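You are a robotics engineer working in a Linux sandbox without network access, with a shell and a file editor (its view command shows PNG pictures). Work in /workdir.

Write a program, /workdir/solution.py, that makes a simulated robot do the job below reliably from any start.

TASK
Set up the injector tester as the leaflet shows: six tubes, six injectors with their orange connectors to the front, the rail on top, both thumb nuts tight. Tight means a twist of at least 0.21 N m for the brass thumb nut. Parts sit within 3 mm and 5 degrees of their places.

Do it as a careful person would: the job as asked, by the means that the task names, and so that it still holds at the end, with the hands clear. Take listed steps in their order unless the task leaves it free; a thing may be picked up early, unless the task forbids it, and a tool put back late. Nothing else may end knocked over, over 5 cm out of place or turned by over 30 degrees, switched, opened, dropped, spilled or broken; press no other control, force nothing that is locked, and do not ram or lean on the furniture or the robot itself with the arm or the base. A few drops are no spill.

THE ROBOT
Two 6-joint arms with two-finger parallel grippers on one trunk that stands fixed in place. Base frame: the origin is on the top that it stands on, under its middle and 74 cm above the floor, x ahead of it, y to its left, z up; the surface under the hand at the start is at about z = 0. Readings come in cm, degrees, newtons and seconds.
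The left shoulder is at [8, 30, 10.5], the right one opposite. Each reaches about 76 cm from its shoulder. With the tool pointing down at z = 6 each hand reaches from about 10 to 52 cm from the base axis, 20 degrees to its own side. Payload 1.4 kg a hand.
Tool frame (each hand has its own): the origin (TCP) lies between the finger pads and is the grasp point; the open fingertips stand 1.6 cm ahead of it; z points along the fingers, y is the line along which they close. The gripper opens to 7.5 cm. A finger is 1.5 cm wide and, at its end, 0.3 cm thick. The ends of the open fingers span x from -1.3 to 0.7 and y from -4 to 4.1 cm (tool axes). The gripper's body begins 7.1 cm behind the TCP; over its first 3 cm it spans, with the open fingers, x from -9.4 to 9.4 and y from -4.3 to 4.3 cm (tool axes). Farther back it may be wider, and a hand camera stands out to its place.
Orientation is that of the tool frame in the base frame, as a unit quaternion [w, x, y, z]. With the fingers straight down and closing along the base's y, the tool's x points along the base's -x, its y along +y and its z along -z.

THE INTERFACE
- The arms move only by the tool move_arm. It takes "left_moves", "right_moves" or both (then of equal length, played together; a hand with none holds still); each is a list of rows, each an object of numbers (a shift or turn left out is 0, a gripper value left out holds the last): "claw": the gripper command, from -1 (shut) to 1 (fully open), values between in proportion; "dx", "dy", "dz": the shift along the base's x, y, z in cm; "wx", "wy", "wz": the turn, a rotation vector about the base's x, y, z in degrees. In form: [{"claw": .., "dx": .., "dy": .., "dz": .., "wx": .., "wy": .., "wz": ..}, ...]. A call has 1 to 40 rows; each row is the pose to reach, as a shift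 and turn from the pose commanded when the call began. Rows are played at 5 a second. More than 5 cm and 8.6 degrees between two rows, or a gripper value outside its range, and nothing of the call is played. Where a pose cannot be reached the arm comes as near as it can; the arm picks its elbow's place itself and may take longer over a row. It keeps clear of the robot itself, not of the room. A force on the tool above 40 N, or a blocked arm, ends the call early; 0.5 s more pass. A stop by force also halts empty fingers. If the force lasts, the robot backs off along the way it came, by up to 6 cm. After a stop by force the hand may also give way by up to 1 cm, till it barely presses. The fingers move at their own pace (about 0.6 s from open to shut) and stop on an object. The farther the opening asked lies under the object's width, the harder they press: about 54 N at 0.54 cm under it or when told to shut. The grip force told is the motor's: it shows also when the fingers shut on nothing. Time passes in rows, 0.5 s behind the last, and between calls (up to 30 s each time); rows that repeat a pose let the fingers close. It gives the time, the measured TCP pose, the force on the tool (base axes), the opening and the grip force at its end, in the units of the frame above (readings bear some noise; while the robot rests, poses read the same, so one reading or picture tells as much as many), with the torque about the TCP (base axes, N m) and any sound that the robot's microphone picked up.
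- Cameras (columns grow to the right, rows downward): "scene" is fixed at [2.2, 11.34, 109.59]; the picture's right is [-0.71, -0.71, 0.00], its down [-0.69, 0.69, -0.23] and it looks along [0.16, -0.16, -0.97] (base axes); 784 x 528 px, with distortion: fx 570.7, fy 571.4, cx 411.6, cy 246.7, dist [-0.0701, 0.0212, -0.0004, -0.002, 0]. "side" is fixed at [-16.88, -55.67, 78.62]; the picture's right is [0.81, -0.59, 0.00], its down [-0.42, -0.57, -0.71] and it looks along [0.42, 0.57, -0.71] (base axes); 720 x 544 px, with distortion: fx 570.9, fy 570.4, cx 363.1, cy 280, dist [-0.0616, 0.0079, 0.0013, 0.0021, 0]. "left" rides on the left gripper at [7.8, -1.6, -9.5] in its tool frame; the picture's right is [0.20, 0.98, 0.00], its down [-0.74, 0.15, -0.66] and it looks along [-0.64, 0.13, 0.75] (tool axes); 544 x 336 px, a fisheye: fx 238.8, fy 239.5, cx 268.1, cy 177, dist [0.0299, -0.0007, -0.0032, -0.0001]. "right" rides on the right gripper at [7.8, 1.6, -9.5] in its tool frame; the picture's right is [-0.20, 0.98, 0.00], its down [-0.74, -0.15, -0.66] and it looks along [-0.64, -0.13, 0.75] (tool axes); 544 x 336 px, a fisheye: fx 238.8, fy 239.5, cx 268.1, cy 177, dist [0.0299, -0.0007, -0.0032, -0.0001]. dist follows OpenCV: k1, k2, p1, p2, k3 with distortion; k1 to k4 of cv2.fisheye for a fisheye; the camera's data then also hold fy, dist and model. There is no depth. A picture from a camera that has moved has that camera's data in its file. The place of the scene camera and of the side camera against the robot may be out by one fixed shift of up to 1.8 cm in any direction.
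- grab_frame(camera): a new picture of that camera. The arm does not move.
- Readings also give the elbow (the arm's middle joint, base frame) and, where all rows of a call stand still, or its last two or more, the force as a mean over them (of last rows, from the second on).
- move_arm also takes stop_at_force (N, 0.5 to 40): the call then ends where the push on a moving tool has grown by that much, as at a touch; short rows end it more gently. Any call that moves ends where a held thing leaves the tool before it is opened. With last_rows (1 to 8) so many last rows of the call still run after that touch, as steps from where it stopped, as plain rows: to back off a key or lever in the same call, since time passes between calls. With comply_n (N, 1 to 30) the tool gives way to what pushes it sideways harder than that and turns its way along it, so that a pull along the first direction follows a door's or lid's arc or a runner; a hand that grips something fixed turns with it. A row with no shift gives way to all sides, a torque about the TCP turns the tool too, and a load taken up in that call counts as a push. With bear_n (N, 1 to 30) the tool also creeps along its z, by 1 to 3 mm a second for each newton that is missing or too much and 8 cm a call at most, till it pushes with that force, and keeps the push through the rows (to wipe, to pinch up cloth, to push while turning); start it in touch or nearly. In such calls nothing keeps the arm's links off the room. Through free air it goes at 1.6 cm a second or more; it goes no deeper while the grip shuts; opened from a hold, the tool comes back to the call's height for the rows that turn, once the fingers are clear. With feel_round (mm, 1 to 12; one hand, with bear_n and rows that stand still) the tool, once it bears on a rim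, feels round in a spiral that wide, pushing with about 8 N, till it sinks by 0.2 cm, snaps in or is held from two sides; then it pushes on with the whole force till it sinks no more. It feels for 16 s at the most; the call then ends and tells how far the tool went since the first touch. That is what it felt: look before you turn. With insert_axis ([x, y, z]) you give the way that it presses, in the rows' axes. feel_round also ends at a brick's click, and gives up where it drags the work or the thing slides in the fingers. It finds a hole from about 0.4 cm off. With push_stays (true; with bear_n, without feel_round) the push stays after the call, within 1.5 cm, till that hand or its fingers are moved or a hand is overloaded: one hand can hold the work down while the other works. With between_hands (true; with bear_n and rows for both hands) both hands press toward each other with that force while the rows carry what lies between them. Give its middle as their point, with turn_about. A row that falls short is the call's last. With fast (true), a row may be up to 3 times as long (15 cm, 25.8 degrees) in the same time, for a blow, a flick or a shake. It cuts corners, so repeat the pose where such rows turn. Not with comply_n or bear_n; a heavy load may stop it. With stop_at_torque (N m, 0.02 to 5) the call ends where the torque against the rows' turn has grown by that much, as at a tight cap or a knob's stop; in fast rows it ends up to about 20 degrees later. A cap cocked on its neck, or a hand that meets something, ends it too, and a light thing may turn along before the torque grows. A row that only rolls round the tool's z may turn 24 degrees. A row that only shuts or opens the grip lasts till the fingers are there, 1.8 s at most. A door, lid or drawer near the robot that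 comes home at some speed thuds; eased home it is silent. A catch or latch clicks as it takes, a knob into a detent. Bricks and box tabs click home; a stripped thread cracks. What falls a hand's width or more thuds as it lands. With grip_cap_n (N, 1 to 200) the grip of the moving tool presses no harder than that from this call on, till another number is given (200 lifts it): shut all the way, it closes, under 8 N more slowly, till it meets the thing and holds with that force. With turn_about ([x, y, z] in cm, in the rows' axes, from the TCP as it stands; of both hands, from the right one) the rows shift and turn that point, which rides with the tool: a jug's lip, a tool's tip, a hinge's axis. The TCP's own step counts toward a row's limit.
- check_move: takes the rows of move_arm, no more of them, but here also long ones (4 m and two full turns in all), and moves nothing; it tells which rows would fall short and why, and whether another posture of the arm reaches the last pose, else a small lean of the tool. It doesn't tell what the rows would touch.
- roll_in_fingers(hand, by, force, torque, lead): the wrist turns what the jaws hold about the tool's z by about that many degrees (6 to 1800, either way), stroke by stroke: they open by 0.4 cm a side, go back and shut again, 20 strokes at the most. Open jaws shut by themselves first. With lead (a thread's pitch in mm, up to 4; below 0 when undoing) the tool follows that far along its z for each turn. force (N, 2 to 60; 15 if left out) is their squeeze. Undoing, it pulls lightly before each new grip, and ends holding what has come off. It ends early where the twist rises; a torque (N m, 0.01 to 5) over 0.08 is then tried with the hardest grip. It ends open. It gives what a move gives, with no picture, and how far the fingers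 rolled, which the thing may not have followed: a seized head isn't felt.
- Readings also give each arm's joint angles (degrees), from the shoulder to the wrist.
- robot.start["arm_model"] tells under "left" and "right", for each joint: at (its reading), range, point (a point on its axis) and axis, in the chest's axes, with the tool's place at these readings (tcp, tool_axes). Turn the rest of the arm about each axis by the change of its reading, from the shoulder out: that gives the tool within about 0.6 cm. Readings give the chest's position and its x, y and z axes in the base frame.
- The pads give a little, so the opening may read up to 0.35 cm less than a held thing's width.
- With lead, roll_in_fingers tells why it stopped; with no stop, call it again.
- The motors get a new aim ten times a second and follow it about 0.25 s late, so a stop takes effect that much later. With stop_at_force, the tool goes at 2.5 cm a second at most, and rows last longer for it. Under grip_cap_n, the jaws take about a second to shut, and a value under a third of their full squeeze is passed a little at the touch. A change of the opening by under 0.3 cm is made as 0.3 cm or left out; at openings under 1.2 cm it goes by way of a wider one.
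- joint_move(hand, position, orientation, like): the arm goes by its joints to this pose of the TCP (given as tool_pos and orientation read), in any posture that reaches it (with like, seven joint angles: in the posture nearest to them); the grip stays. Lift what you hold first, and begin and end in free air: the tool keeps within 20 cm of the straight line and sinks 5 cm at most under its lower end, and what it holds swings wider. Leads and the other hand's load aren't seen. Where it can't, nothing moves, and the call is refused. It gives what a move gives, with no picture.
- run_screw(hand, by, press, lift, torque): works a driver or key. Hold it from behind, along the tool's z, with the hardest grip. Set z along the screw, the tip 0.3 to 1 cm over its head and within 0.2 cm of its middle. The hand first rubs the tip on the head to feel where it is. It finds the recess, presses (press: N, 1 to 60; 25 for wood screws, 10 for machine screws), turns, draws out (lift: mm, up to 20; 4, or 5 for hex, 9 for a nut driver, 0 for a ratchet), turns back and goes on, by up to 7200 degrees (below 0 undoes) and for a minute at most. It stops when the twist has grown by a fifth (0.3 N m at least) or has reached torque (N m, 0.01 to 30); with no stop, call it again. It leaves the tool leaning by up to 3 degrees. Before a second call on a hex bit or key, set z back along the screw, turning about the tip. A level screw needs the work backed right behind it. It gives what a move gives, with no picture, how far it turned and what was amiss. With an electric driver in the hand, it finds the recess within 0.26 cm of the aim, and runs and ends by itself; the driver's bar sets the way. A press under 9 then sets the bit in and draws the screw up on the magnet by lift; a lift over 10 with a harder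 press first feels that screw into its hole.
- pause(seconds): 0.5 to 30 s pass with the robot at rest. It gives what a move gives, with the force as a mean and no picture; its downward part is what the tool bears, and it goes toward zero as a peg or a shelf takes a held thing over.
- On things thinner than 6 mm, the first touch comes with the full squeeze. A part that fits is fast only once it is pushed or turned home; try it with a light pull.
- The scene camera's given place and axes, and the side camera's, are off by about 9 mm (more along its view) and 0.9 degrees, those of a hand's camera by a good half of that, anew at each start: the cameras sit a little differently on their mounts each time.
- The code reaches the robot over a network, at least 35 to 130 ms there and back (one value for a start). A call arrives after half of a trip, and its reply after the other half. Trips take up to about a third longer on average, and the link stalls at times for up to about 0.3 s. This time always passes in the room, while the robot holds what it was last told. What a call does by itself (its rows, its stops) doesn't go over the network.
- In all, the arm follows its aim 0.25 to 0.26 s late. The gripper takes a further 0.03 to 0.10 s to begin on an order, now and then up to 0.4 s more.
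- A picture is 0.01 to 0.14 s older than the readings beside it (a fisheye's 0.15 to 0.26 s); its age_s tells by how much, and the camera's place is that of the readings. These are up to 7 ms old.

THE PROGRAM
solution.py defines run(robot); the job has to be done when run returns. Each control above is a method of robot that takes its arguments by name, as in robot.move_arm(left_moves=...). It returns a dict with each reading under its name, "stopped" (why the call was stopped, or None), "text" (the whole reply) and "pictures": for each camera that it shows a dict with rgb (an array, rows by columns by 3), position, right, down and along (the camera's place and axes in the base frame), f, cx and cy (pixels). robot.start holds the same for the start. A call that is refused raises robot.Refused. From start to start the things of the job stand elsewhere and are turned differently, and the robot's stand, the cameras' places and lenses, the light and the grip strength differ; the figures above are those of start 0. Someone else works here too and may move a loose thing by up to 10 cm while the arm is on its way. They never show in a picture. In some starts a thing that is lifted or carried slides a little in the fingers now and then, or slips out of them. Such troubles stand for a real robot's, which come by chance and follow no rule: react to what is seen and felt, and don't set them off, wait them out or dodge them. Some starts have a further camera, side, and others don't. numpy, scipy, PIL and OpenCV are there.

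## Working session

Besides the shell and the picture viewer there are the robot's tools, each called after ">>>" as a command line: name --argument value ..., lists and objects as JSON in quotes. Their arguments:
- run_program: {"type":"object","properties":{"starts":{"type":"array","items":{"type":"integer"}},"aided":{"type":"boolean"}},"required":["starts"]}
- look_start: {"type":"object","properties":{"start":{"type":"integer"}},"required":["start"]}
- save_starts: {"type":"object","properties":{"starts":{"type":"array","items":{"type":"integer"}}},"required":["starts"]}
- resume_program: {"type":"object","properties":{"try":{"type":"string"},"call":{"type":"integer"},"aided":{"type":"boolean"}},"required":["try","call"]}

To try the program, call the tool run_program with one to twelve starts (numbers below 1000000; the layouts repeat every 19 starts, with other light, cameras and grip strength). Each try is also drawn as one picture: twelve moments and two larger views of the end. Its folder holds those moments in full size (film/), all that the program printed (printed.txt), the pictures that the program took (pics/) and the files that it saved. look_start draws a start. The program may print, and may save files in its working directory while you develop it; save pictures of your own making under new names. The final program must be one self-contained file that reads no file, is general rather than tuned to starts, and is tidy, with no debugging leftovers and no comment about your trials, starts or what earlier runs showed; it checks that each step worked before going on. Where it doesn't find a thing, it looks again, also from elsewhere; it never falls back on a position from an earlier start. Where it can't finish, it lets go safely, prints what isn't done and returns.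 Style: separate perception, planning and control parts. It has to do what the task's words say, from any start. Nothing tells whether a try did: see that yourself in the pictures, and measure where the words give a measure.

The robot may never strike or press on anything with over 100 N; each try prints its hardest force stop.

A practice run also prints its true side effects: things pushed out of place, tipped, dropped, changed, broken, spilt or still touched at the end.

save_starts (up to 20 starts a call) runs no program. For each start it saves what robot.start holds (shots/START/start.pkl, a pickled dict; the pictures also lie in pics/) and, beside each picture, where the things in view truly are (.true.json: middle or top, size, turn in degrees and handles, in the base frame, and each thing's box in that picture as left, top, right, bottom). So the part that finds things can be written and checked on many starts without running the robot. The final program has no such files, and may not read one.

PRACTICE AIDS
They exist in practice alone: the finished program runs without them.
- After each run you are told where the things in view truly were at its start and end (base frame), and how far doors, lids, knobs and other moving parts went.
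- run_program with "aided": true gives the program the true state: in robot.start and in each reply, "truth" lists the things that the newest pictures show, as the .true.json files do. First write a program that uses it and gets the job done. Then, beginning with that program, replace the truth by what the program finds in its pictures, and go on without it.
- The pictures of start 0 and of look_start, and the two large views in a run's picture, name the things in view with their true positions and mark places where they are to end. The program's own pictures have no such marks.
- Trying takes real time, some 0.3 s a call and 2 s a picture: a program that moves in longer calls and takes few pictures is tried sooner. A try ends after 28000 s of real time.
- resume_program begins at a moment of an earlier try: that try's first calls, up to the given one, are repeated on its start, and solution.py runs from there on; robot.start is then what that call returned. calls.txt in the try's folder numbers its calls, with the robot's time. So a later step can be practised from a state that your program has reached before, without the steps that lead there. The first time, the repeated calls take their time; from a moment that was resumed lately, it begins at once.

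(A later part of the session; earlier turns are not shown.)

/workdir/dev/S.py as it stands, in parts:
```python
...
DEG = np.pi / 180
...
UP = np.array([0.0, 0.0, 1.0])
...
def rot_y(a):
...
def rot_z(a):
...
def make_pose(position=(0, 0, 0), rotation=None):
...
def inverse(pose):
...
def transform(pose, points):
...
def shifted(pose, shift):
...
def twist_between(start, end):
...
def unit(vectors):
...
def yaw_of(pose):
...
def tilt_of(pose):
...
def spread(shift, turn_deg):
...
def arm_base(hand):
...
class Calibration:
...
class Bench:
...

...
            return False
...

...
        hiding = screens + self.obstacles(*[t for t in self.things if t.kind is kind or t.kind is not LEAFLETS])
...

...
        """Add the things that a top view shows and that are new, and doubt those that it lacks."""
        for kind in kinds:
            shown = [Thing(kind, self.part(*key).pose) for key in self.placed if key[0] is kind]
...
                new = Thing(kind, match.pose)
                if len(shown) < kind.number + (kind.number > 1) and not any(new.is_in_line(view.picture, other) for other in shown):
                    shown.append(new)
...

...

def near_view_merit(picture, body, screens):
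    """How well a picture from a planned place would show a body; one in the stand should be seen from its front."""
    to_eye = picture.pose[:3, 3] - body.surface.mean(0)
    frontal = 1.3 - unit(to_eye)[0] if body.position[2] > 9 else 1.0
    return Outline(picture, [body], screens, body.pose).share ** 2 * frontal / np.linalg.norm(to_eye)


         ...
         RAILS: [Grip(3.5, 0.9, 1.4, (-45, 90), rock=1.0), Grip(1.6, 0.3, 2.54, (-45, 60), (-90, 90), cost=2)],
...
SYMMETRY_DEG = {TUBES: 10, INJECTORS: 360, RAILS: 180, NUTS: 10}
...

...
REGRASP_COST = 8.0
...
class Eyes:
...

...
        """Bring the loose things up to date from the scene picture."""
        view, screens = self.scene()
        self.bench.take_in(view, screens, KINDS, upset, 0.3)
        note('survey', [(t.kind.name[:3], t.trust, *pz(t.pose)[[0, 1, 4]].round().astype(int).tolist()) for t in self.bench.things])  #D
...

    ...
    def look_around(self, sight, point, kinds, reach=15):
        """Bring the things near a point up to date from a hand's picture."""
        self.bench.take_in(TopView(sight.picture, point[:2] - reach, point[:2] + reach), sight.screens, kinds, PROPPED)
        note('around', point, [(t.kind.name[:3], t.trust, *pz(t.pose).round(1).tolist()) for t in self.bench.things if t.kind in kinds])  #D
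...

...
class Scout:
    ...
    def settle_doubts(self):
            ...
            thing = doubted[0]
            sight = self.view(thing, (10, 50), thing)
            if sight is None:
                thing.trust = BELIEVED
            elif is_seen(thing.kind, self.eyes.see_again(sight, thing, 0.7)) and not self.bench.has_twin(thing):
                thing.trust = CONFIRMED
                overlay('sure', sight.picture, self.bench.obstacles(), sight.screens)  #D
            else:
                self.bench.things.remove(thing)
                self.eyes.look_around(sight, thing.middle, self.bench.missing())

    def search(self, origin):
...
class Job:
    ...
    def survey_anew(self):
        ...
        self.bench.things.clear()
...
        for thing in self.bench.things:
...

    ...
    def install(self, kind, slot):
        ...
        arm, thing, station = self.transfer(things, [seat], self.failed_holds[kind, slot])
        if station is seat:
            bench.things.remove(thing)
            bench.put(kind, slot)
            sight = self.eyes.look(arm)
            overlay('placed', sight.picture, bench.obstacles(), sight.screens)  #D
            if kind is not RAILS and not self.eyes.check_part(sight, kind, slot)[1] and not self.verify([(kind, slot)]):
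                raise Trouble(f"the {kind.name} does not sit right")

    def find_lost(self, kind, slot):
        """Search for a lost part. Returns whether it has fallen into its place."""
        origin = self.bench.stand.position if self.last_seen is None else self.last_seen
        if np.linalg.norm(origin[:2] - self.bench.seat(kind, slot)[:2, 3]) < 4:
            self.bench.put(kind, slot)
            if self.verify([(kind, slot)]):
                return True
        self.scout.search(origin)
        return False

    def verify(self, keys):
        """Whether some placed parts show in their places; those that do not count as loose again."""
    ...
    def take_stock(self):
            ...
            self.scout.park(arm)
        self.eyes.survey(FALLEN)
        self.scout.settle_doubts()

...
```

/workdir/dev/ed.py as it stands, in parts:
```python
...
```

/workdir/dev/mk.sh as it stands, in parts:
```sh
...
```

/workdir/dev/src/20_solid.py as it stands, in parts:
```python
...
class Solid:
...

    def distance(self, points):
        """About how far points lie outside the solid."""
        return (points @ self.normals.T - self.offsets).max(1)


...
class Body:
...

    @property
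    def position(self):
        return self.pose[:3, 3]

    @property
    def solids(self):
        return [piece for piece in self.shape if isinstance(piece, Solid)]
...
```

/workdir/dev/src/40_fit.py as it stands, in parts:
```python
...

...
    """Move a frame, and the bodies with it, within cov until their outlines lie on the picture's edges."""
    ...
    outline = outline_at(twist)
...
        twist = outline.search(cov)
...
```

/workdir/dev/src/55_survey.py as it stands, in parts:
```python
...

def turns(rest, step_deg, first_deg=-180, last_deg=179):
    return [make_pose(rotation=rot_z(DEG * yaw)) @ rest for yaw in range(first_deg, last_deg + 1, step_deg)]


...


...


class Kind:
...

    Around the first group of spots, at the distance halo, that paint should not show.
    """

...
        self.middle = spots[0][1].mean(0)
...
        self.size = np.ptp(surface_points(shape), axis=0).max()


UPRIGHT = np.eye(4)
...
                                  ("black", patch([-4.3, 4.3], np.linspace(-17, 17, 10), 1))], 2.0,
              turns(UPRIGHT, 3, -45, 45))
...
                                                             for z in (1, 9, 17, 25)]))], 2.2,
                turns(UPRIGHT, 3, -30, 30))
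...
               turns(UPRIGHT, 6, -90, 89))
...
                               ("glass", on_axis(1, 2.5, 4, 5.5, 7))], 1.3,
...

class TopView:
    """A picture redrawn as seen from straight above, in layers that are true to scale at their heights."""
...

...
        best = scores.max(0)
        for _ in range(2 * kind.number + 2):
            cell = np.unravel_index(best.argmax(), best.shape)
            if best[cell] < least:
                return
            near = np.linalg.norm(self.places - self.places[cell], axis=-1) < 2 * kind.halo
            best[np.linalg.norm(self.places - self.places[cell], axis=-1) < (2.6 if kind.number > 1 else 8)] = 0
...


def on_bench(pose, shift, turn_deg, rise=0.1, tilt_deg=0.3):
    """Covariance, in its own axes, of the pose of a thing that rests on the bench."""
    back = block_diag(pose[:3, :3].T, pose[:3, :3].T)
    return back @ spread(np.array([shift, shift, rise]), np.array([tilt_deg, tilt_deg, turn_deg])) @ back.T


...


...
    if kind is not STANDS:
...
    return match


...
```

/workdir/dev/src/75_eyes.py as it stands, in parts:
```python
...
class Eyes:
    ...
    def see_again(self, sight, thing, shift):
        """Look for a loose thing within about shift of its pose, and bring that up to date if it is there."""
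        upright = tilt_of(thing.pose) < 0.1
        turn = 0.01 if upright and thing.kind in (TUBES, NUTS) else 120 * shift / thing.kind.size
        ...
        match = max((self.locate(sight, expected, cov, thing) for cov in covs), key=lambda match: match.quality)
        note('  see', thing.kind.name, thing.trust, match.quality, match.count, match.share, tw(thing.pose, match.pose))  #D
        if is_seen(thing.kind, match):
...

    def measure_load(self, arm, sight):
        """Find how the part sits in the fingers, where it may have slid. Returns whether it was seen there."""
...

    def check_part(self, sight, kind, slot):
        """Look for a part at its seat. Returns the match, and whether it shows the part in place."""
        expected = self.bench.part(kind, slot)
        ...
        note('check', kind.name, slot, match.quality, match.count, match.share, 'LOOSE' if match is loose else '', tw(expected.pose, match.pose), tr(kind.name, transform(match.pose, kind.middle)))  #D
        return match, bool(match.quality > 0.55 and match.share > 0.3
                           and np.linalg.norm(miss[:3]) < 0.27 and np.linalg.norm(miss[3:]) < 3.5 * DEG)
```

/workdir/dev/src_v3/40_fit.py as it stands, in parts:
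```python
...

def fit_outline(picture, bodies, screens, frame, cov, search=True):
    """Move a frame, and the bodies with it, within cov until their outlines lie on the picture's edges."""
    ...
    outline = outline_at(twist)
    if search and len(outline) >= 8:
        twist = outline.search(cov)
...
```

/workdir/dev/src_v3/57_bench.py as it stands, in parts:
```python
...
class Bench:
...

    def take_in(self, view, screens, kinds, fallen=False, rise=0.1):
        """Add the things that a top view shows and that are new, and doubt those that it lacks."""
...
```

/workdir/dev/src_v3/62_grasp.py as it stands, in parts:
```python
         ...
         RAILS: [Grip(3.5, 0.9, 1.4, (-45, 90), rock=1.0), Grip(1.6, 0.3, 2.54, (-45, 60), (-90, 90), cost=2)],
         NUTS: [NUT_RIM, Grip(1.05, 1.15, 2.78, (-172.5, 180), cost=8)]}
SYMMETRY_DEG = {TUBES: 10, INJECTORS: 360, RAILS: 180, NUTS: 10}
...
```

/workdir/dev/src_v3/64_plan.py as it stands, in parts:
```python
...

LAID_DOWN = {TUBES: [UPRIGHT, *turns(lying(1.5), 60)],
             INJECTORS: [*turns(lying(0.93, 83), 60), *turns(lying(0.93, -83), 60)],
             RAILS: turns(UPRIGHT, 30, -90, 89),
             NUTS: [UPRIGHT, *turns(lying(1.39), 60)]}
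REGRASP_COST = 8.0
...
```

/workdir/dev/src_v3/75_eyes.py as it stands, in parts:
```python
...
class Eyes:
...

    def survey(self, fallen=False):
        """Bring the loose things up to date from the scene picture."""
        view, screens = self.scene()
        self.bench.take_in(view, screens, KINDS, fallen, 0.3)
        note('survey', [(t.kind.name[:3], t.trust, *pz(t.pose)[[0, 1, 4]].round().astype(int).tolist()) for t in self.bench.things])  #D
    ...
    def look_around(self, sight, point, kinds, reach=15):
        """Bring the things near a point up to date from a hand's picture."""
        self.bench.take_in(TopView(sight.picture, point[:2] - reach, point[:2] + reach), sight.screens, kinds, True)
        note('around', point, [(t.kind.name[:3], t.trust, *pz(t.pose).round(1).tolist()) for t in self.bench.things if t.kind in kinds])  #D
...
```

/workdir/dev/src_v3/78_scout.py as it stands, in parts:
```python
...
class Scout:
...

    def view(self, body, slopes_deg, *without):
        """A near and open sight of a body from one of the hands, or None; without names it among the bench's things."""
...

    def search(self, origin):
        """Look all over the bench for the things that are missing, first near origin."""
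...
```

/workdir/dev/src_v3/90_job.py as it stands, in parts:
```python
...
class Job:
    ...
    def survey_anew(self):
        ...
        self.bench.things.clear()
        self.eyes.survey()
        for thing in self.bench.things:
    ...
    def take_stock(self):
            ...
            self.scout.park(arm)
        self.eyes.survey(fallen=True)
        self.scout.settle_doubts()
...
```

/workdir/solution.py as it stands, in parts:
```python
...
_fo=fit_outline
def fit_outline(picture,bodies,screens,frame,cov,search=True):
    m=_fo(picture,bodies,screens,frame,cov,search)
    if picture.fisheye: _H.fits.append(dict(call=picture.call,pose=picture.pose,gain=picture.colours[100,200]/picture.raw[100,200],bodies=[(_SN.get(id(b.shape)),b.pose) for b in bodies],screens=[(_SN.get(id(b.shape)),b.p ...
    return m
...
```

```bash
cd /workdir/dev; cat > e1.py <<'E'
from ed import sub
sub('20','''    def distance(self, points):
        local = transform(inverse(self.pose), points)''','''    @property
    def bottom(self):
        return min(transform(self.pose, solid.corners)[:, 2].min() for solid in self.solids)

    def distance(self, points):
        local = transform(inverse(self.pose), points)''')
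s=open('src/55_survey.py').read()
a=s.index('class Kind:');b=s.index('class TopView:')
s=s[:a]+'''def turns(rest, step_deg, first_deg=-180, last_deg=179):
    return [make_pose(rotation=rot_z(DEG * yaw)) @ rest for yaw in range(first_deg, last_deg + 1, step_deg)]


def tilted(shape, step_deg, tilts_deg=(90,), rolls_deg=(0,), floors=(0,)):
    """Poses of a shape that is rolled about its axis, tilted, set on a floor and turned every way."""
    poses = [make_pose(rotation=rot_y(tilt * DEG) @ rot_z(roll * DEG)) for tilt in tilts_deg for roll in rolls_deg]
    return [turned for pose, floor in itertools.product(poses, floors)
            for turned in turns(shifted(pose, (floor - Body(shape, pose).bottom) * UP), step_deg)]


STANDING, FALLEN, PROPPED = range(3)


class Kind:
    """A kind of thing: its shape, spots of known paint on it, and its poses when standing, fallen or propped up.

    Around the first group of spots, at the distance halo, that paint should not show.
    """

    def __init__(self, name, number, shape, spots, halo, standing, fallen=(), propped=()):
        self.name, self.number, self.shape, self.spots, self.halo = name, number, shape, spots, halo
        self.rests = standing, fallen, propped
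        self.middle = spots[0][1].mean(0)
        self.core = np.vstack([self.middle, *[points for _, points in spots[1:]]])
        self.size = np.ptp(surface_points(shape), axis=0).max()


UPRIGHT = np.eye(4)
HOLDER_TOP = 2.2
STANDS = Kind("stand", 1, STAND, [("slate", patch(np.linspace(-4.3, 4.3, 4), np.linspace(-18.8, 18.8, 10), 1)),
                                  ("black", patch([-4.3, 4.3], np.linspace(-17, 17, 10), 1))], 2.0,
              turns(UPRIGHT, 3, -45, 45))
LEAFLETS = Kind("leaflet", 1, LEAFLET, [("white", np.vstack([patch([0.57 * z], np.linspace(-20.3, 20.3, 8), z)
                                                             for z in (1, 9, 17, 25)]))], 2.2,
                turns(UPRIGHT, 3, -30, 30))
HOLDERS = Kind("holder", 1, HOLDER, [("white", patch([-5.2, 0, 5.2], np.linspace(-6.9, 6.9, 7), 2))], 3.0,
               turns(UPRIGHT, 6, -90, 89))
TUBES = Kind("tube", 6, TUBE, [("white", np.vstack([circle(1.1, 9.8), circle(1.1, 8.8)])),
                               ("glass", on_axis(1, 2.5, 4, 5.5, 7))], 1.3,
             [UPRIGHT], tilted(TUBE, 10), tilted(TUBE, 15, (20, 38, 56, 74, 106, 124, 142)))
INJECTORS = Kind("injector", 6, INJECTOR, [("orange", patch([-1.5, -2.0], [-0.3, 0.3], 4.4)),
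                                           ("black", on_axis(5, 5.8, 6.4))], 1.4,
                 turns(make_pose(0.6 * UP), 12), tilted(INJECTOR, 12, [90], (83, -83), (0, HOLDER_TOP)),
                 tilted(INJECTOR, 24, (20, 45, 70, 90, 115), range(0, 360, 60), (0, HOLDER_TOP)))
RAILS = Kind("rail", 1, RAIL, [("red", patch([-0.6, 0.6], np.linspace(-16.2, 16.2, 12), 1.5))], 2.2,
             turns(UPRIGHT, 3, -90, 89), tilted(RAIL, 3))
NUTS = Kind("thumb nut", 2, NUT, [("brass", circle(0.9, 1.4))], 1.3,
            [UPRIGHT], tilted(NUT, 360, [180]) + tilted(NUT, 30, (60.4, 90)))


'''+s[b:]
a=s.index('    def guesses(self')
s=s[:a]+'''    def guesses(self, kind, upset, least=0.3):
        """For each place that looks like a thing of the kind, its likely poses there and how upset they are."""
        rests = [(shifted(rest, -transform(rest, kind.middle) * [1, 1, 0]), level)
                 for level in range(upset + 1) for rest in kind.rests[level]]
        scores = np.array([self.score(kind, rest) for rest, _ in rests])
        best = scores.max(0)
        for _ in range(2 * kind.number + 2):
            cell = np.unravel_index(best.argmax(), best.shape)
            if best[cell] < least:
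                return
            near = np.linalg.norm(self.places - self.places[cell], axis=-1) < 2 * kind.halo
            best[np.linalg.norm(self.places - self.places[cell], axis=-1) < (2.6 if kind.number > 1 else 8)] = 0
            local = scores[:, near]
            yield [(shifted(rests[k][0], [*self.places[near][local[k].argmax()], 0]), rests[k][1])
                   for k in np.argsort(-local.max(1)) if local[k].max() > 0.6 * local.max()]


def on_bench(pose, shift, turn_deg, rise=0.1, tilt_deg=0.3):
    """Covariance, in its own axes, of the pose of a thing that rests on the bench."""
    back = block_diag(pose[:3, :3].T, pose[:3, :3].T)
    return back @ spread(np.array([shift, shift, rise]), np.array([tilt_deg, tilt_deg, turn_deg])) @ back.T


def fit_body(picture, shape, pose, cov, screens=()):
    return fit_outline(picture, [Body(shape, pose)], screens, pose, cov)


def fit_guess(picture, kind, guess, upset, screens, rise):
    """Fit a guessed pose. A loose thing is then moved along the line of sight until it rests where the guess did."""
    match = fit_body(picture, kind.shape, guess,
                     on_bench(guess, 0.35, 60 / kind.size, rise, 10 if upset == PROPPED else 0.3), screens)
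    if kind is not STANDS:
        ray = match.pose[:3, 3] - picture.pose[:3, 3]
        drop = Body(kind.shape, guess).bottom - Body(kind.shape, match.pose).bottom
        match.pose = shifted(match.pose, ray * drop / ray[2])
    match.quality -= (0, 0.02, 0.08)[upset]
    return match


def find(view, kind, screens, upset=STANDING, rise=0.1, is_possible=lambda *guess: True):
    """Matches for the things of a kind that a top view shows, in poses that are no more upset than given."""
    for guesses in view.guesses(kind, upset):
        tried = []
        for pose, level in guesses:
            alike = [other for other, other_level in tried if other_level == level]
            if len(alike) < (1, 10 if view.picture.fisheye else 4, 12)[level] and is_possible(kind, pose, level) and all(
                    np.linalg.norm(twist_between(pose, other) * [0.3, 0.3, 0.3, 1, 1, 1]) > 0.55 for other in alike):
                tried.append((pose, level))
        fits = [(fit_guess(view.picture, kind, pose, level, screens, rise), level) for pose, level in tried]
        if matches := [match for match, level in fits if is_possible(kind, match.pose, level)]:
            yield max(matches, key=lambda match: match.quality)


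'''
open('src/55_survey.py','w').write(s)
sub('40','def fit_outline(picture, bodies, screens, frame, cov, search=True):','def fit_outline(picture, bodies, screens, frame, cov):')
sub('40','    if search and len(outline) >= 8:','    if len(outline) >= 8:')
h=open('hook.py').read().replace(',search=True','').replace(',cov,search)',',cov)').replace('search=search,','');open('hook.py','w').write(h)
sub('57','''    def take_in(self, view, screens, kinds, fallen=False, rise=0.1):''','''    def is_possible(self, kind, pose, upset):
        """Whether a thing can rest at a pose: not inside a big thing, not in the air, and not propped on nothing."""
        body = Body(kind.shape, pose)
        big = [self.stand] + [thing for thing in self.things if thing.kind in KINDS[:min(2, KINDS.index(kind))]]
        if any(other.distance(transform(pose, kind.core)).min() < 0 for other in big):
            return False
        supports = big if body.bottom > 1 else self.obstacles() if upset == PROPPED else None
        return supports is None or any(other.distance(body.surface).min() < 0.8 for other in supports)

    def matches(self, view, screens, kind, upset, rise=0.1):
        """The good matches for the things of a kind in a top view, the best first."""
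        hiding = screens + self.obstacles(*[t for t in self.things if t.kind is kind or t.kind is not LEAFLETS])
        return sorted((match for match in find(view, kind, hiding, upset, rise, self.is_possible)
                       if match.quality >= FOUND[kind] and match.share > 0.4), key=lambda match: -match.quality)

    def take_in(self, view, screens, kinds, upset, rise=0.1):''')
sub('57','''            hiding = screens + self.obstacles(*[t for t in self.things if t.kind is kind or t.kind is not LEAFLETS])
            matches = [match for match in find(view, kind, hiding, fallen, rise)
                       if match.quality >= FOUND[kind] and match.share > 0.4]
            shown = [Thing(kind, self.part(*key).pose) for key in self.placed if key[0] is kind]
            for match in sorted(matches, key=lambda match: -match.quality):
                new = Thing(kind, match.pose)
                if len(shown) <= kind.number and not''','''            shown = [Thing(kind, self.part(*key).pose) for key in self.placed if key[0] is kind]
            for match in self.matches(view, screens, kind, upset, rise):
                new = Thing(kind, match.pose)
                if len(shown) < kind.number + (kind.number > 1) and not''')
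sub('64','''LAID_DOWN = {TUBES: [UPRIGHT, *turns(lying(1.5), 60)],
             INJECTORS: [*turns(lying(0.93, 83), 60), *turns(lying(0.93, -83), 60)],
             RAILS: turns(UPRIGHT, 30, -90, 89),
             NUTS: [UPRIGHT, *turns(lying(1.39), 60)]}''','''LAID_DOWN = {TUBES: [UPRIGHT, *tilted(TUBE, 60)], INJECTORS: tilted(INJECTOR, 60, [90], (83, -83)),
             RAILS: turns(UPRIGHT, 30, -90, 89), NUTS: [UPRIGHT, *tilted(NUT, 45)]}''')
sub('62','''NUTS: [NUT_RIM, Grip(1.05, 1.15, 2.78, (-172.5, 180), cost=8)]}''','''NUTS: [NUT_RIM, Grip(1.05, 1.15, 2.78, (-172.5, 180), cost=8), Grip(0.25, 1.2, 1.78, (120, 240), cost=6)]}''')
sub('75','def survey(self, fallen=False):','def survey(self, upset):')
sub('75','KINDS, fallen, 0.3)','KINDS, upset, 0.3)')
sub('75','sight.screens, kinds, True)','sight.screens, kinds, PROPPED)')
sub('90','self.eyes.survey()','self.eyes.survey(STANDING)')
sub('90','survey(fallen=True)','survey(FALLEN)')
E
python3 e1.py; ./mk.sh; python3 -c "import S"; cat world.py t_det.py | head -70
```

```text
from util import *
NM={'measuring tube':TUBES,'fuel injector':INJECTORS,'red fuel rail':RAILS,'brass thumb nut':NUTS,'injector holder':HOLDERS}
ST={0:(32,0),1:(31.5,5),2:(32,-5),3:(31.5,6),4:(32,-4),5:(31,-5),6:(31.5,5),7:(31.5,5),8:(31,-4),9:(31.5,24.7),10:(31.5,-4.5),11:(31,-5.5),12:(31.5,4.5),13:(21.5,-4.2),14:(31.5,-25),15:(31.5,5),16:(31.5,-4.5),17:(31.5,-5),18:(26,28.9)}
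LF={0:(57,4,7),1:(54,-4,-8),2:(59,-17,3),3:(55,-2,4),4:(57,-9,0),5:(53,2,0),6:(55,16,-7),7:(57,17,1),8:(57,-12,0),9:(57,16,-3),10:(58,-9,-2),11:(59,-5,-2),12:(53,-8,-2),13:(44,-9,-4),14:(53,-30,5),15:(55,10,-4),16:(55,-8,-1),17:(57,-11,5),18:(49,18,2)}
def truepose(t):
    k=NM[t['name']];c=t['centre'];p=make_pose([c[0],c[1],t['foot_top_z'][0]],rot_z((t['yaw']+90)*DEG))
    return p@make_pose([.75,0,0]) if k is INJECTORS else p
def world(s):
    b=Bench(Calibration());b.calibration.restart(make_pose([*ST[s],0]))
    T=json.load(open(f'/workdir/shots/{s}/pics/000_scene.true.json'))['things']
    b.things=[Thing(NM[t['name']],truepose(t)) for t in T if t['name'] in NM]+[Thing(LEAFLETS,make_pose([*LF[s][:2],0],rot_z(LF[s][2]*DEG)))]
    return b
def hd(tool):
    y=tool[:3,1];az=np.arctan2(-y[0],y[1]);return round(az/DEG),round(np.arctan2(tool[:3,2]@[np.cos(az),np.sin(az),0],-tool[2,2])/DEG)
from util import *
import sys
NM={'measuring tube':TUBES,'fuel injector':INJECTORS,'red fuel rail':RAILS,'brass thumb nut':NUTS,'injector holder':HOLDERS}
for s in range(0,19,3):
    r=pickle.load(open(f'../shots/{s}/start.pkl','rb'))
    T=json.load(open(f'../shots/{s}/pics/000_scene.true.json'))['things']
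    p=Picture(r['pictures']['scene']);p.balance(0);t0=time.time()
    scr=[Body(gripper_shape(h,7.5),toolpose(r,h)) for h in HANDS]
    for h in HANDS: p.cover(np.vstack(arm_balls(h,joints(r,h),toolpose(r,h)))*[1,1,1,1.3])
    v=TopView(p,(0,-80),(75,85));out=[]
    for k in (STANDS,LEAFLETS,HOLDERS,RAILS,TUBES,INJECTORS,NUTS):
        ms=sorted(find(v,k,scr,rise=1.0),key=lambda m:-m.quality*m.count)
        tr=[np.array(t['centre'][:2]) for t in T if NM.get(t['name']) is k]
        out.append(k.name[:4]+f'{len(tr)}:'+','.join(('' if not tr or min(np.linalg.norm(m.pose[:2,3]-t) for t in tr)<3.5 else '!')+f'{m.quality*100:.0f}/{m.count}' for m in ms[:k.number+1] if m.quality>0))
        if k in (STANDS,LEAFLETS,HOLDERS) and ms: scr.append(Body(k.shape,ms[0].pose))
    print(s,' '.join(out),f'{time.time()-t0:.1f}s')
```

```bash
cd /workdir/dev; cat > e1.py <<'E'
from ed import sub
s=open('src/75_eyes.py').read()
a=s.index('        upright = tilt_of(thing.pose) < 0.1');b=s.index("        note('  see'")
s=s[:a]+'''        kind, upright = thing.kind, tilt_of(thing.pose) < 0.1
        expected = Body(thing.shape, make_pose(thing.position, rot_z(yaw_of(thing.pose))) if upright else thing.pose)
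        turn = 120 * shift / kind.size
        spin = 0.01 if kind in (TUBES, NUTS) else turn
        yaw = spin if abs(thing.pose[2, 2]) > 0.99 else turn
        covs = [on_bench(expected.pose, scale * shift, scale * yaw, 0.1 + 0.1 * scale * shift) for scale in (0.6, 1.6)]
        match = max((self.locate(sight, expected, cov, thing) for cov in covs), key=lambda match: match.quality)
        if kind.rests[PROPPED] and not upright:
            free = self.locate(sight, expected, spread(shift, 0.7 * np.array([turn, turn, spin])), thing)
            match = free if free.quality > match.quality + 0.04 else match
'''+s[b:]
open('src/75_eyes.py','w').write(s)
sub('75','''    def measure_load(self''','''    def examine(self, sight, thing):
        """Find from near how a thing rests. Returns whether it is there."""
        kind, middle = thing.kind, thing.middle
        view = TopView(sight.picture, middle[:2] - kind.size - 2, middle[:2] + kind.size + 2)
        matches = [match for match in self.bench.matches(view, sight.screens, kind, PROPPED)
                   if np.linalg.norm(transform(match.pose, kind.middle) - middle) < 2.8]
        match = max([self.see_again(sight, thing, 0.7), *matches], key=lambda match: match.quality)
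        thing.pose = match.pose
        note('examine', kind.name, match.quality, pz(thing.pose), tr(kind.name, thing.surface.mean(0)))  #D
        return is_seen(kind, match)

    def measure_load(self''')
sub('78','''            sight = self.view(thing, (10, 50), thing)
            if sight is None:
                thing.trust = BELIEVED
            elif is_seen(thing.kind, self.eyes.see_again(sight, thing, 0.7)) and not self.bench.has_twin(thing):
                thing.trust = CONFIRMED
                overlay('sure', sight.picture, self.bench.obstacles(), sight.screens)  #D
            else:
                self.bench.things.remove(thing)
                self.eyes.look_around(sight, thing.middle, self.bench.missing())
''','''            sight = self.view(thing, (20, 55), thing) or self.view(thing, (0, 70), thing)
            if sight and self.eyes.examine(sight, thing) and not self.bench.has_twin(thing):
                thing.trust = CONFIRMED
                overlay('sure', sight.picture, self.bench.obstacles(), sight.screens)  #D
            elif sight:
                self.bench.things.remove(thing)
                self.eyes.look_around(sight, thing.middle, self.bench.missing())
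            elif thing.kind in SEAT_Z:
                self.bench.things.remove(thing)
            else:
                thing.trust = BELIEVED
''')
sub('75','''    def check_part(self, sight, kind, slot):
        """Look for a part at its seat. Returns the match, and whether it shows the part in place."""''','''    def check_part(self, sight, kind, slot, spin_deg=3.5):
        """Look for a part at its seat. Returns the match, and whether it shows the part in place."""''')
sub('75','''        return match, bool(match.quality > 0.55 and match.share > 0.3
''','''        return match, bool(match.quality > 0.55 and match.share > 0.3 and abs(miss[5]) < spin_deg * DEG
''')
sub('90','''        if station is seat:
            bench.things.remove(thing)
            bench.put(kind, slot)
            sight = self.eyes.look(arm)
            overlay('placed', sight.picture, bench.obstacles(), sight.screens)  #D
            if kind is not RAILS and not self.eyes.check_part(sight, kind, slot)[1] and not self.verify([(kind, slot)]):
                raise Trouble(f"the {kind.name} does not sit right")
''','''        if station is seat:
            bench.things.remove(thing)
            bench.put(kind, slot)
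            self.check_placing(arm, kind, slot)
        else:
            thing.trust = DOUBTED
            self.scout.settle_doubts()

    def check_placing(self, arm, kind, slot):
        """Check a part from the hand that has just let go of it, which sees best how an injector is turned."""
        sight = self.eyes.look(arm)
        overlay('placed', sight.picture, self.bench.obstacles(), sight.screens)  #D
        match, seated = self.eyes.check_part(sight, kind, slot, 2.4)
        if not seated and kind is INJECTORS and match.quality > 0.8:
            self.bench.loosen(kind, slot, match.pose)
        elif seated or kind is RAILS or self.verify([(kind, slot)]):
            return
        raise Trouble(f"the {kind.name} does not sit right")
''')
E
python3 e1.py; ./mk.sh; cat > t_fall.py <<'E'
from util import *
import sys,re
K={k.name:k for k in KINDS}
NM={'measuring tube':TUBES,'fuel injector':INJECTORS,'brass thumb nut':NUTS}
def load_bench(f):
    s=pickle.load(open(f,'rb'));b=Bench(Calibration());b.calibration.__dict__.update(s['cal'])
    b.placed={(K[k],i):p for (k,i),p in s['placed'].items()};b.things=[Thing(K[t[0]],t[1],t[2]) for t in s['things']];return b
if __name__=='__main__':
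  for run in sys.argv[1:]:
    L,F=fits(run);S=sorted(glob.glob(f'../runs/{run}/state*.pkl'))
    for c in [int(re.search(r'o(\d+)_',x)[1]) for x in sorted(glob.glob(f'../runs/{run}/o*_sure.jpg'))]:
        f=[f for f in F if f['call']==c][-1];p,bd,scr=fitpic(f)
        b=load_bench([s for s in S if int(s[-8:-4])<=c][-1])
        scr=[Body(eval(n),P) for n,P in f['screens'] if n and 'grip' in n]
        t=min([t for t in L[c][2]['truth']],key=lambda t:np.linalg.norm(t['centre']-bd[0].surface.mean(0)),default=None)
        if not t or t['name'] not in NM: t=dict(name='none',centre=bd[0].surface.mean(0).round(),tilt=-1,yaw=0)
        k=[k for k in KINDS if k.shape is bd[0].shape][0]
        if k not in NM.values(): continue
        m0=transform(bd[0].pose,k.middle);t0=time.time()
        ms=b.matches(TopView(p,m0[:2]-k.size-2,m0[:2]+k.size+2),scr,k,PROPPED)
        ms=[m for m in ms if np.linalg.norm(transform(m.pose,k.middle)-m0)<2.8]
        print(run[4:],c,k.name,'true tilt',t['tilt'],'old',round(f['q'],2),round(tilt_of(f['result'])/DEG),'|',[(round(m.quality,2),round(tilt_of(m.pose)/DEG),(Body(k.shape,m.pose).surface.mean(0)-t['centre']).round(1).tolist()) for m in ms[:1]],f'{time.time()-t0:.0f}s')
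E
python3 t_fall.py $(ls ../runs | grep ^019) | sed 's/np.float64//g'
```

```text
start0 67 tube true tilt 90 old 0.87 90 | [((0.86), 90, [-0.3, 0.0, 0.0])] 16s
start0 119 tube true tilt 90 old 0.87 91 | [((0.85), 90, [-0.6, 0.0, 0.1])] 13s
start0 175 injector true tilt 0 old 0.96 0 | [((0.96), 0, [0.3, 0.2, 0.1])] 12s
start0 226 injector true tilt 0 old 0.92 0 | [((0.78), 20, [0.4, -0.3, -0.5])] 10s
start0 278 thumb nut true tilt 0 old 1.0 0 | [((1.0), 0, [-0.3, -0.1, -0.0])] 1s
start1 66 tube true tilt 90 old 0.88 90 | [((0.92), 90, [-0.0, -0.1, 0.0])] 13s
start1 121 tube true tilt 90 old 0.91 89 | [((0.89), 90, [-0.1, -0.1, 0.0])] 12s
start1 240 injector true tilt 0 old 0.94 0 | [((0.94), 0, [0.6, -0.1, 0.1])] 13s
start1 295 thumb nut true tilt 0 old 1.0 0 | [((1.0), 0, [-0.1, -0.2, -0.0])] 1s
start11 67 tube true tilt 90 old 0.91 90 | [((0.89), 90, [-0.4, 0.2, 0.0])] 9s
start11 118 tube true tilt 0 old 0.68 0 | [((0.69), 0, [-0.4, 0.1, 0.0])] 10s
start11 189 tube true tilt 90 old 0.9 91 | [((0.82), 90, [-0.7, 0.2, 0.1])] 6s
start11 191 tube true tilt 90 old 0.9 90 | [((0.87), 90, [-0.3, -0.0, 0.0])] 9s
start11 254 injector true tilt 0 old 0.96 0 | [((0.96), 0, [0.2, 0.1, 0.1])] 12s
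start11 323 injector true tilt 0 old 0.93 0 | [((0.73), 6, [0.5, 0.6, -0.5])] 6s
start11 379 thumb nut true tilt 0 old 1.0 0 | [((1.0), 0, [-0.4, -0.1, -0.0])] 0s
start15 65 tube true tilt 90 old 0.94 91 | [((0.93), 90, [-0.3, 0.2, 0.0])] 13s
start15 120 tube true tilt 90 old 0.89 90 | [((0.88), 90, [-0.2, 0.1, 0.0])] 10s
start15 122 tube true tilt 90 old 0.88 90 | [((0.83), 90, [-0.2, -0.1, 0.0])] 9s
start15 179 injector true tilt 90 old 0.81 88 | [((0.74), 90, [0.4, -0.2, 0.1])] 4s
start15 230 injector true tilt 0 old 0.94 0 | [((0.94), 0, [0.4, 0.1, 0.1])] 10s
start15 280 thumb nut true tilt 0 old 1.0 0 | [((1.0), 0, [-0.5, 0.1, -0.0])] 1s
start17 79 tube true tilt 90 old 0.78 87 | [((0.7), 90, [-0.0, -0.1, 0.0])] 14s
start17 143 tube true tilt 90 old 0.87 90 | [((0.86), 90, [-0.3, 0.4, 0.0])] 3s
start17 202 injector true tilt 0 old 0.96 0 | [((0.96), 0, [0.2, 0.1, 0.1])] 10s
start17 257 tube true tilt 0 old 0.57 86 | [] 8s
start17 259 injector true tilt 0 old 0.95 0 | [((0.96), 0, [0.2, 0.0, 0.1])] 13s
start17 313 thumb nut true tilt 0 old 1.0 175 | [((1.0), 0, [-0.6, 0.1, -0.0])] 0s
start17 319 thumb nut true tilt 0 old 0.98 166 | [((1.0), 0, [-0.6, 0.0, -0.0])] 1s
start17 327 thumb nut true tilt 0 old 0.96 164 | [((0.95), 0, [-0.6, 0.1, -0.0])] 0s
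start17 390 thumb nut true tilt 90 old 0.96 92 | [((0.96), 90, [-0.2, 0.0, 0.0])] 0s
start2 47 injector true tilt 0 old 0.92 0 | [((0.94), 0, [0.1, -0.4, 0.1])] 6s
start2 49 injector true tilt 0 old 0.96 0 | [((0.96), 0, [0.5, -0.2, 0.1])] 5s
start2 51 injector true tilt 0 old 0.95 0 | [((0.94), 0, [0.4, -0.2, 0.1])] 6s
start2 53 injector true tilt 0 old 0.95 0 | [((0.95), 0, [0.2, -0.4, 0.1])] 3s
start2 55 injector true tilt 0 old 0.96 0 | [((0.96), 0, [0.2, -0.2, 0.1])] 3s
start2 57 injector true tilt 0 old 0.97 0 | [((0.92), 0, [0.3, -0.2, 0.1])] 5s
start2 84 tube true tilt 90 old 0.82 90 | [((0.79), 90, [-0.4, -0.1, 0.0])] 13s
start2 140 tube true tilt 90 old 0.84 90 | [((0.84), 90, [-0.2, -0.1, 0.0])] 2s
start2 192 injector true tilt 0 old 0.94 0 | [((0.94), 0, [0.4, -0.2, 0.1])] 11s
start2 248 injector true tilt 0 old 0.97 0 | [((0.97), 0, [0.3, -0.1, 0.1])] 9s
start2 298 thumb nut true tilt 0 old 1.0 0 | [((1.0), 0, [-0.5, -0.2, -0.0])] 1s
start4 67 tube true tilt 90 old 0.84 89 | [((0.81), 90, [-0.1, 0.1, 0.0])] 9s
start4 75 tube true tilt 90 old 0.91 90 | [((0.9), 90, [-0.0, -0.1, 0.0])] 13s
start4 140 tube true tilt 90 old 0.81 90 | [((0.8), 90, [-0.1, -0.0, 0.0])] 15s
start4 237 injector true tilt 0 old 0.94 0 | [((0.94), 0, [0.3, 0.2, 0.1])] 13s
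start4 290 injector true tilt 0 old 0.97 0 | [((0.97), 0, [0.3, 0.0, 0.1])] 8s
start4 351 thumb nut true tilt 180 old 0.98 178 | [((0.96), 180, [-0.5, 0.1, -0.1])] 0s
start4 357 thumb nut true tilt 180 old 1.0 180 | [((0.98), 180, [-0.6, -0.0, -0.1])] 1s
start4 367 thumb nut true tilt 180 old 1.0 179 | [((0.98), 180, [-0.4, -0.0, -0.1])] 0s
start4 377 thumb nut true tilt 180 old 0.98 179 | [((0.96), 180, [-0.5, 0.1, -0.1])] 0s
start4 387 thumb nut true tilt 180 old 0.98 177 | [((0.94), 180, [-0.6, 0.0, -0.1])] 1s
start4 397 thumb nut true tilt 180 old 1.0 178 | [((0.98), 180, [-0.4, 0.0, -0.1])] 1s
start4 409 thumb nut true tilt 180 old 1.0 175 | [((0.96), 180, [-0.5, -0.0, -0.1])] 0s
start4 419 thumb nut true tilt 180 old 1.0 178 | [((0.98), 180, [-0.6, 0.0, -0.1])] 0s
start4 429 thumb nut true tilt 180 old 1.0 178 | [((0.98), 180, [-0.5, 0.0, -0.1])] 1s
start6 73 tube true tilt 90 old 0.86 91 | [((0.84), 90, [-0.3, 0.1, 0.0])] 6s
start6 144 tube true tilt 90 old 0.87 90 | [((0.88), 90, [-0.3, 0.1, 0.0])] 11s
start6 203 injector true tilt 0 old 0.97 0 | [((0.97), 0, [0.2, 0.1, 0.1])] 15s
start6 260 injector true tilt 0 old 0.97 0 | [((0.95), 0, [0.2, 0.2, 0.1])] 11s
start6 312 thumb nut true tilt 180 old 0.96 176 | [((0.92), 60, [-0.4, 0.2, 0.3])] 0s
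start6 319 thumb nut true tilt 180 old 1.0 180 | [((0.98), 180, [-0.4, 0.2, -0.1])] 1s
start6 326 thumb nut true tilt 180 old 1.0 178 | [((0.98), 180, [-0.4, 0.1, -0.1])] 0s
start6 333 thumb nut true tilt 180 old 0.88 172 | [((0.93), 180, [-0.4, 0.1, -0.1])] 0s
start6 340 thumb nut true tilt 180 old 1.0 179 | [((0.98), 180, [-0.4, 0.2, -0.1])] 1s
start6 347 thumb nut true tilt 180 old 1.0 176 | [((0.98), 180, [-0.5, 0.1, -0.1])] 0s
start6 353 thumb nut true tilt 180 old 1.0 179 | [((0.98), 180, [-0.4, 0.1, -0.1])] 1s
start6 359 thumb nut true tilt 180 old 1.0 179 | [((0.98), 180, [-0.4, 0.2, -0.1])] 1s
start6 365 thumb nut true tilt 180 old 1.0 178 | [((0.91), 180, [-0.3, 0.2, -0.1])] 0s
start8 73 tube true tilt 90 old 0.88 91 | [((0.88), 90, [-0.6, 0.2, 0.0])] 1s
start8 135 tube true tilt 90 old 0.81 90 | [((0.83), 90, [-0.1, 0.1, 0.0])] 9s
start8 197 injector true tilt 0 old 0.96 0 | [((0.95), 0, [0.5, 0.1, 0.1])] 11s
start8 249 injector true tilt 0 old 0.98 0 | [((0.98), 0, [0.5, -0.0, 0.1])] 11s
start8 305 thumb nut true tilt 180 old 1.0 176 | [((0.98), 180, [-0.2, 0.0, -0.1])] 0s
start8 311 thumb nut true tilt 180 old 1.0 178 | [((0.96), 180, [-0.2, -0.0, -0.1])] 1s
start8 317 thumb nut true tilt 180 old 1.0 178 | [((0.98), 180, [-0.3, 0.1, -0.1])] 0s
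start8 323 thumb nut true tilt 180 old 1.0 178 | [((0.98), 180, [-0.3, -0.0, -0.1])] 0s
start8 329 thumb nut true tilt 180 old 1.0 179 | [((0.98), 180, [-0.4, 0.1, -0.1])] 0s
start8 335 thumb nut true tilt 180 old 1.0 178 | [((0.98), 180, [-0.3, 0.1, -0.1])] 0s
start8 341 thumb nut true tilt 180 old 1.0 179 | [((0.98), 180, [-0.2, 0.1, -0.1])] 0s
start8 347 thumb nut true tilt 180 old 1.0 179 | [((0.98), 180, [-0.4, -0.1, -0.1])] 1s
start8 353 thumb nut true tilt 180 old 0.96 179 | [((0.96), 180, [-0.2, 0.1, -0.1])] 1s
start9 64 tube true tilt 90 old 0.89 90 | [((0.86), 90, [-0.3, 0.0, 0.0])] 2s
start9 136 tube true tilt 0 old 0.66 88 | [] 7s
start9 192 injector true tilt 0 old 0.97 0 | [((0.98), 0, [0.5, 0.2, 0.1])] 10s
start9 248 injector true tilt 0 old 0.97 0 | [((0.96), 0, [0.4, 0.0, 0.1])] 15s
start9 317 thumb nut true tilt 53 old 1.0 179 | [((0.98), 60, [-0.1, 0.1, 0.1])] 1s
start9 459 thumb nut true tilt 54 old 0.88 176 | [((0.93), 60, [-0.3, 0.0, 0.1])] 0s
```

```bash
cd /workdir/dev; cat > e1.py <<'E'
from ed import sub
sub('55','''    for guesses in view.guesses(kind, upset):
        tried = []
        for pose, level in guesses:
            alike = [other for other, other_level in tried if other_level == level]
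            if len(alike) < (1, 10 if view.picture.fisheye else 4, 12)[level] and is_possible(kind, pose, level) and all(
                    np.linalg.norm(twist_between(pose, other) * [0.3, 0.3, 0.3, 1, 1, 1]) > 0.55 for other in alike):
                tried.append((pose, level))
''','''    most = (4, 10, 12) if view.picture.fisheye else (1, 4, 0)
    for guesses in view.guesses(kind, upset):
        tried = []
        for pose, level in guesses:
            apart = [np.linalg.norm(twist_between(pose, other) * [0.3, 0.3, 0.3, 1, 1, 1])
                     for other, its_level in tried if its_level == level]
            if len(apart) < most[level] and min(apart, default=1) > 0.55 and is_possible(kind, pose, level):
                tried.append((pose, level))
''')
sub('55','''    match.quality -= (0, 0.02, 0.08)[upset]
''','''    match.quality -= RARITY[upset]
''')
sub('55','''STANDING, FALLEN, PROPPED = range(3)
''','''STANDING, FALLEN, PROPPED = range(3)
RARITY = (0.0, 0.02, 0.08)
''')
sub('55','''        self.size = np.ptp(surface_points(shape), axis=0).max()
''','''        self.size = np.ptp(surface_points(shape), axis=0).max()

    def upset(self, pose):
        """Whether a thing at a pose is standing, fallen or propped up."""
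        return next((level for level in (STANDING, FALLEN)
                     if any(abs(tilt_of(pose) - tilt_of(rest)) < 0.07 for rest in self.rests[level])), PROPPED)
''')
sub('57','''    def matches(self, view, screens, kind, upset, rise=0.1):
        """The good matches for the things of a kind in a top view, the best first."""
        hiding = screens + self.obstacles(*[t for t in self.things if t.kind is kind or t.kind is not LEAFLETS])
        return sorted((match for match in find(view, kind, hiding, upset, rise, self.is_possible)
''','''    def matches(self, view, screens, kind, upset, rise=0.1, near=None):
        """The good matches for the things of a kind in a top view, or for those near a point; the best come first."""
        def is_wanted(kind, pose, level):
            return ((near is None or np.linalg.norm((transform(pose, kind.middle) - near)[:2]) < 2.2 + 0.08 * kind.size)
                    and self.is_possible(kind, pose, level))

        hiding = screens + self.obstacles(*[t for t in self.things if t.kind is kind or t.kind is not LEAFLETS])
        return sorted((match for match in find(view, kind, hiding, upset, rise, is_wanted)
''')
s=open('src/75_eyes.py').read()
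a=s.index('    def examine(');b=s.index("    def measure_load(")
s=s[:a]+'''    def examine(self, sights, thing):
        """Find the way of resting that suits all of some near sights of a thing best. Returns whether it is there."""
        kind, middle, poses = thing.kind, thing.middle, []
        for sight in sights:
            view = TopView(sight.picture, middle[:2] - kind.size - 3, middle[:2] + kind.size + 3)
            poses += [match.pose for match in self.bench.matches(view, sight.screens, kind, PROPPED, near=middle)]
            poses.append(self.see_again(sight, thing, 0.7).pose)
        fits = [[self.locate(sight, Body(kind.shape, pose), on_bench(pose, 0.15, 3, 0.07, 0.5), thing) for sight in sights]
                for pose in poses]
        merits = [np.mean([match.quality for match in matches]) - RARITY[kind.upset(pose)]
                  for pose, matches in zip(poses, fits)]
        thing.pose, matches = poses[np.argmax(merits)], fits[np.argmax(merits)]
        note('examine', kind.name, np.array(merits), [round(tilt_of(p) / DEG) for p in poses], pz(thing.pose), tr(kind.name, thing.surface.mean(0)))  #D
        return any(is_seen(kind, match) for match in matches) and all(
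            match.quality > 0.45 or match.share < 0.5 for match in matches)

'''+s[b:]
open('src/75_eyes.py','w').write(s)
s=open('src/78_scout.py').read()
a=s.index('    def view(');b=s.index("    def search(")
s=s[:a]+'''    def view(self, body, slopes_deg, without=None, beside=None):
        """A near and open sight of a body from one of the hands, or None.

        without names the body among the bench's things; beside is an earlier sight from which this one should differ.
        """
        point = body.surface.mean(0)
        for arm in sorted(self.rig.arms.values(), key=lambda arm: abs(np.linalg.norm(point - arm_base(arm.hand)) - 36)):
            def merit(tool):
                screens = [Body(gripper_shape(arm.hand, FULL_WIDTH), tool), *self.bench.obstacles(without)]
                return near_view_merit(self.eyes.preview(arm, tool), body, screens, beside and beside.picture)

            self.park(self.rig.other(arm))
            if self.post(arm, point, (17, 34), slopes_deg, CRUISE, merit):
                return self.eyes.look(arm)
        return None

    def settle_doubt(self, thing):
        """Look at a thing from near and from two sides; it is confirmed, found nearby or forgotten."""
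        sight = self.view(thing, (10, 50), thing) or self.view(thing, (0, 75), thing)
        if sight is None and thing.kind not in SEAT_Z:
            thing.trust = BELIEVED
            return
        sights = sight and [sight, *filter(None, [self.view(thing, (10, 65), thing, sight)])]
        if sight and self.eyes.examine(sights, thing) and not self.bench.has_twin(thing):
            thing.trust = CONFIRMED
            overlay('sure', sight.picture, self.bench.obstacles(), sight.screens)  #D
            return
        self.bench.things.remove(thing)
        if sight:
            self.eyes.look_around(sight, thing.middle, self.bench.missing())

    def settle_doubts(self):
        for _ in range(12):
            if doubted := [thing for thing in self.bench.things if thing.trust == DOUBTED]:
                self.settle_doubt(doubted[0])

'''+s[b:]
open('src/78_scout.py','w').write(s)
sub('62','''def near_view_merit(picture, body, screens):
    """How well a picture from a planned place would show a body; one in the stand should be seen from its front."""
    to_eye = picture.pose[:3, 3] - body.surface.mean(0)
    frontal = 1.3 - unit(to_eye)[0] if body.position[2] > 9 else 1.0
    return Outline(picture, [body], screens, body.pose).share ** 2 * frontal / np.linalg.norm(to_eye)
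''','''def near_view_merit(picture, body, screens, earlier=None):
    """How well a picture from a planned place would show a body, and from another side than an earlier one did.

    A part in the stand should be seen from its front.
    """
    middle = body.surface.mean(0)
    to_eye = picture.pose[:3, 3] - middle
    frontal = 1.3 - unit(to_eye)[0] if body.position[2] > 9 else 1.0
    fresh = np.linalg.norm(np.cross(unit(to_eye), unit(earlier.pose[:3, 3] - middle))) if earlier else 1.0
    return Outline(picture, [body], screens, body.pose).share ** 2 * frontal * fresh / np.linalg.norm(to_eye)
''')
E
python3 e1.py; ./mk.sh; cat > t_lie.py <<'E'
from world import *
import sys
kind={'t':TUBES,'i':INJECTORS,'n':NUTS}[sys.argv[1]]
def chain(b,kind,slot,t):
    out=[]
    for _ in range(4):
        seat=Station(b,kind,b.seat(kind,slot),plays=(1.2,.7) if kind is INJECTORS else (.7,));p=plan_transfer(b,[t],[seat])
        if p is None: return out+['NONE']
        out.append(f'{p.hold.hand[0]}{GRIPS[kind].index(p.hold.grip)}:{p.cost:.0f}')
        if p.target is seat: return out
        t.pose=p.target.part.pose
    return out+['LOOP']
def stage(s,kind):
    b=world(s);own=b.loose(kind)
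    for k in (TUBES,INJECTORS,RAILS,NUTS):
        b.things=[t for t in b.things if t.kind is not k]
        for i in range(k.number):
            if k is not kind or (i!=3 and k is not NUTS): b.put(k,i)
        if k is kind: return b,own
if __name__=='__main__':
  rng=np.random.default_rng(0)
  for s in map(int,sys.argv[2:]):
    b,own=stage(s,kind);res=[];t0=time.time()
    if kind is TUBES:
        st=pickle.load(open(sorted(glob.glob(f'../runs/019_start{s}/state*.pkl'))[-1],'rb'));poses=[t[1] for t in st['things'] if t[0]=='tube' and tilt_of(t[1])>1]
    elif kind is NUTS: poses=[shifted(NUTS.rests[1][0],t.position+rng.normal(size=3)*[1,1,0]) for t in own]
    else:
        h=b.loose(HOLDERS)[0];poses=[]
        while len(poses)<4:
            r=INJECTORS.rests[1][rng.integers(120)];p=shifted(r,h.position+rng.normal(size=3)*[7,7,0]);B=Body(INJECTOR,p)
            if h.distance(B.surface).min()>-.05 and (B.bottom<1 or h.distance([B.surface.mean(0)-2*UP])[0]<-.5): poses.append(p)
    for p in poses:
        t=Thing(kind,p);b.things.append(t);res.append((*t.surface.mean(0)[:2].round().astype(int).tolist(),*chain(b,kind,3 if kind is not NUTS else 0,t)));b.things.remove(t)
    print(s,' '.join(','.join(map(str,r)) for r in res),f'{time.time()-t0:.0f}s',flush=True)
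E
export OMP_NUM_THREADS=1 OPENBLAS_NUM_THREADS=1; timeout 550 python3 t_lie.py t 0 1 2 4 6 8 9 11 15 17 > o1 2>&1 & timeout 550 python3 t_lie.py n 0 2 4 6 8 9 13 14 17 18 > o2 2>&1; wait; cat o1 o2
```

```text
0 31,24,l0:28,l0:8 48,32,l1:38,l0:8 15s
1 22,38,l1:32,l0:4 33,31,l0:17 9s
2 33,23,l0:25,l0:8 49,29,l0:25,l0:8 13s
4 13,25,NONE 23,30,l1:37,l0:8 12,36,NONE 25s
6 36,49,l0:25,l0:8 59,38,NONE 16s
8 54,32,l1:32,l0:8 17,28,NONE 16s
9 50,59,NONE 29,24,NONE 23s
11 33,31,l1:31,l0:8 54,29,NONE 40,19,l0:25,l0:8 25s
15 25,39,l0:25,l0:8 33,44,l0:7 40,53,l1:31,l0:8 14s
17 23,2,l0:15 31,28,l0:26,l0:8 31,-24,NONE 19s
0 47,28,l2:30,r0:7 50,-23,r2:30,r0:7 15s
2 46,15,l2:30,r0:7 45,-29,r2:30,l0:6 17s
4 48,19,l2:30,l0:6 46,-25,r2:29,l0:6 16s
6 48,31,l2:31,l0:8 42,-22,r2:30,r0:7 14s
8 43,23,l2:30,r0:6 45,-29,r2:29,l0:6 16s
9 41,51,l2:30,l0:7 41,-2,r2:29,l0:6 11s
13 38,15,l2:30,r0:7 38,-30,r2:30,l0:7 23s
14 53,4,r2:31,r0:8 44,-51,r2:30,l0:7 17s
17 49,8,l2:30,r0:6 46,-29,r2:30,l0:6 17s
18 42,49,l2:31,l0:7 40,5,l2:29,l0:7 10s
```

```bash
cd /workdir/dev; cat > e1.py <<'E'
from ed import sub
sub('62','''Grip(5.0, 0.4, 3.0, (-120, 120), cost=6)],''','''Grip(5.0, 0.4, 3.0, (-120, 120), cost=6),
                 *[Grip(height, 1.05, 3.0, (-150, 150), cost=10) for height in (9.1, 5.0, 1.2)]],''')
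E
python3 e1.py; ./mk.sh
export OMP_NUM_THREADS=1 OPENBLAS_NUM_THREADS=1; timeout 550 python3 t_lie.py t 4 6 8 > o1 2>&1 & timeout 550 python3 t_lie.py t 9 11 0 > o2 2>&1; wait; cat o1 o2;  timeout 250 python3 t_lie.py i 0 3 4 6 > o1 2>&1 & timeout 250 python3 t_lie.py i 8 9 11 14 > o2 2>&1; wait; cat o1 o2
```

```text
4 13,25,NONE 23,30,l1:37,l0:8 12,36,NONE 48s
6 36,49,l0:25,l0:8 59,38,l4:36,l0:8 24s
8 54,32,l1:32,l0:8 17,28,l2:27 18s
9 50,59,l3:39,l0:8 29,24,NONE 36s
11 33,31,l1:31,l0:8 54,29,l2:35,l0:8 40,19,l0:25,l0:8 38s
0 31,24,l0:28,l0:8 48,32,l2:35,l0:8 25s
0 27,-31,r1:39,l0:6 22,-48,NONE 24,-35,r1:35,r0:5 37,-22,NONE 72s
3 16,-25,r1:35,r0:5 31,-19,NONE 36,-29,NONE 17,-6,NONE 82s
8 27,-33,r1:47,l0:5 22,-50,NONE 24,-37,r1:36,r0:5 38,-24,NONE 71s
9 19,-15,l1:40,l0:5 34,-9,NONE 39,-19,NONE 20,3,NONE 76s
11 15,-24,NONE 9,-33,NONE 18,-44,NONE 25,-39,r1:40,r0:7 86s
Traceback (most recent call last):
  File "/workdir/dev/t_lie.py", line 28, in <module>
    h=b.loose(HOLDERS)[0];poses=[]
      ~~~~~~~~~~~~~~~~^^^
IndexError: list index out of range
```

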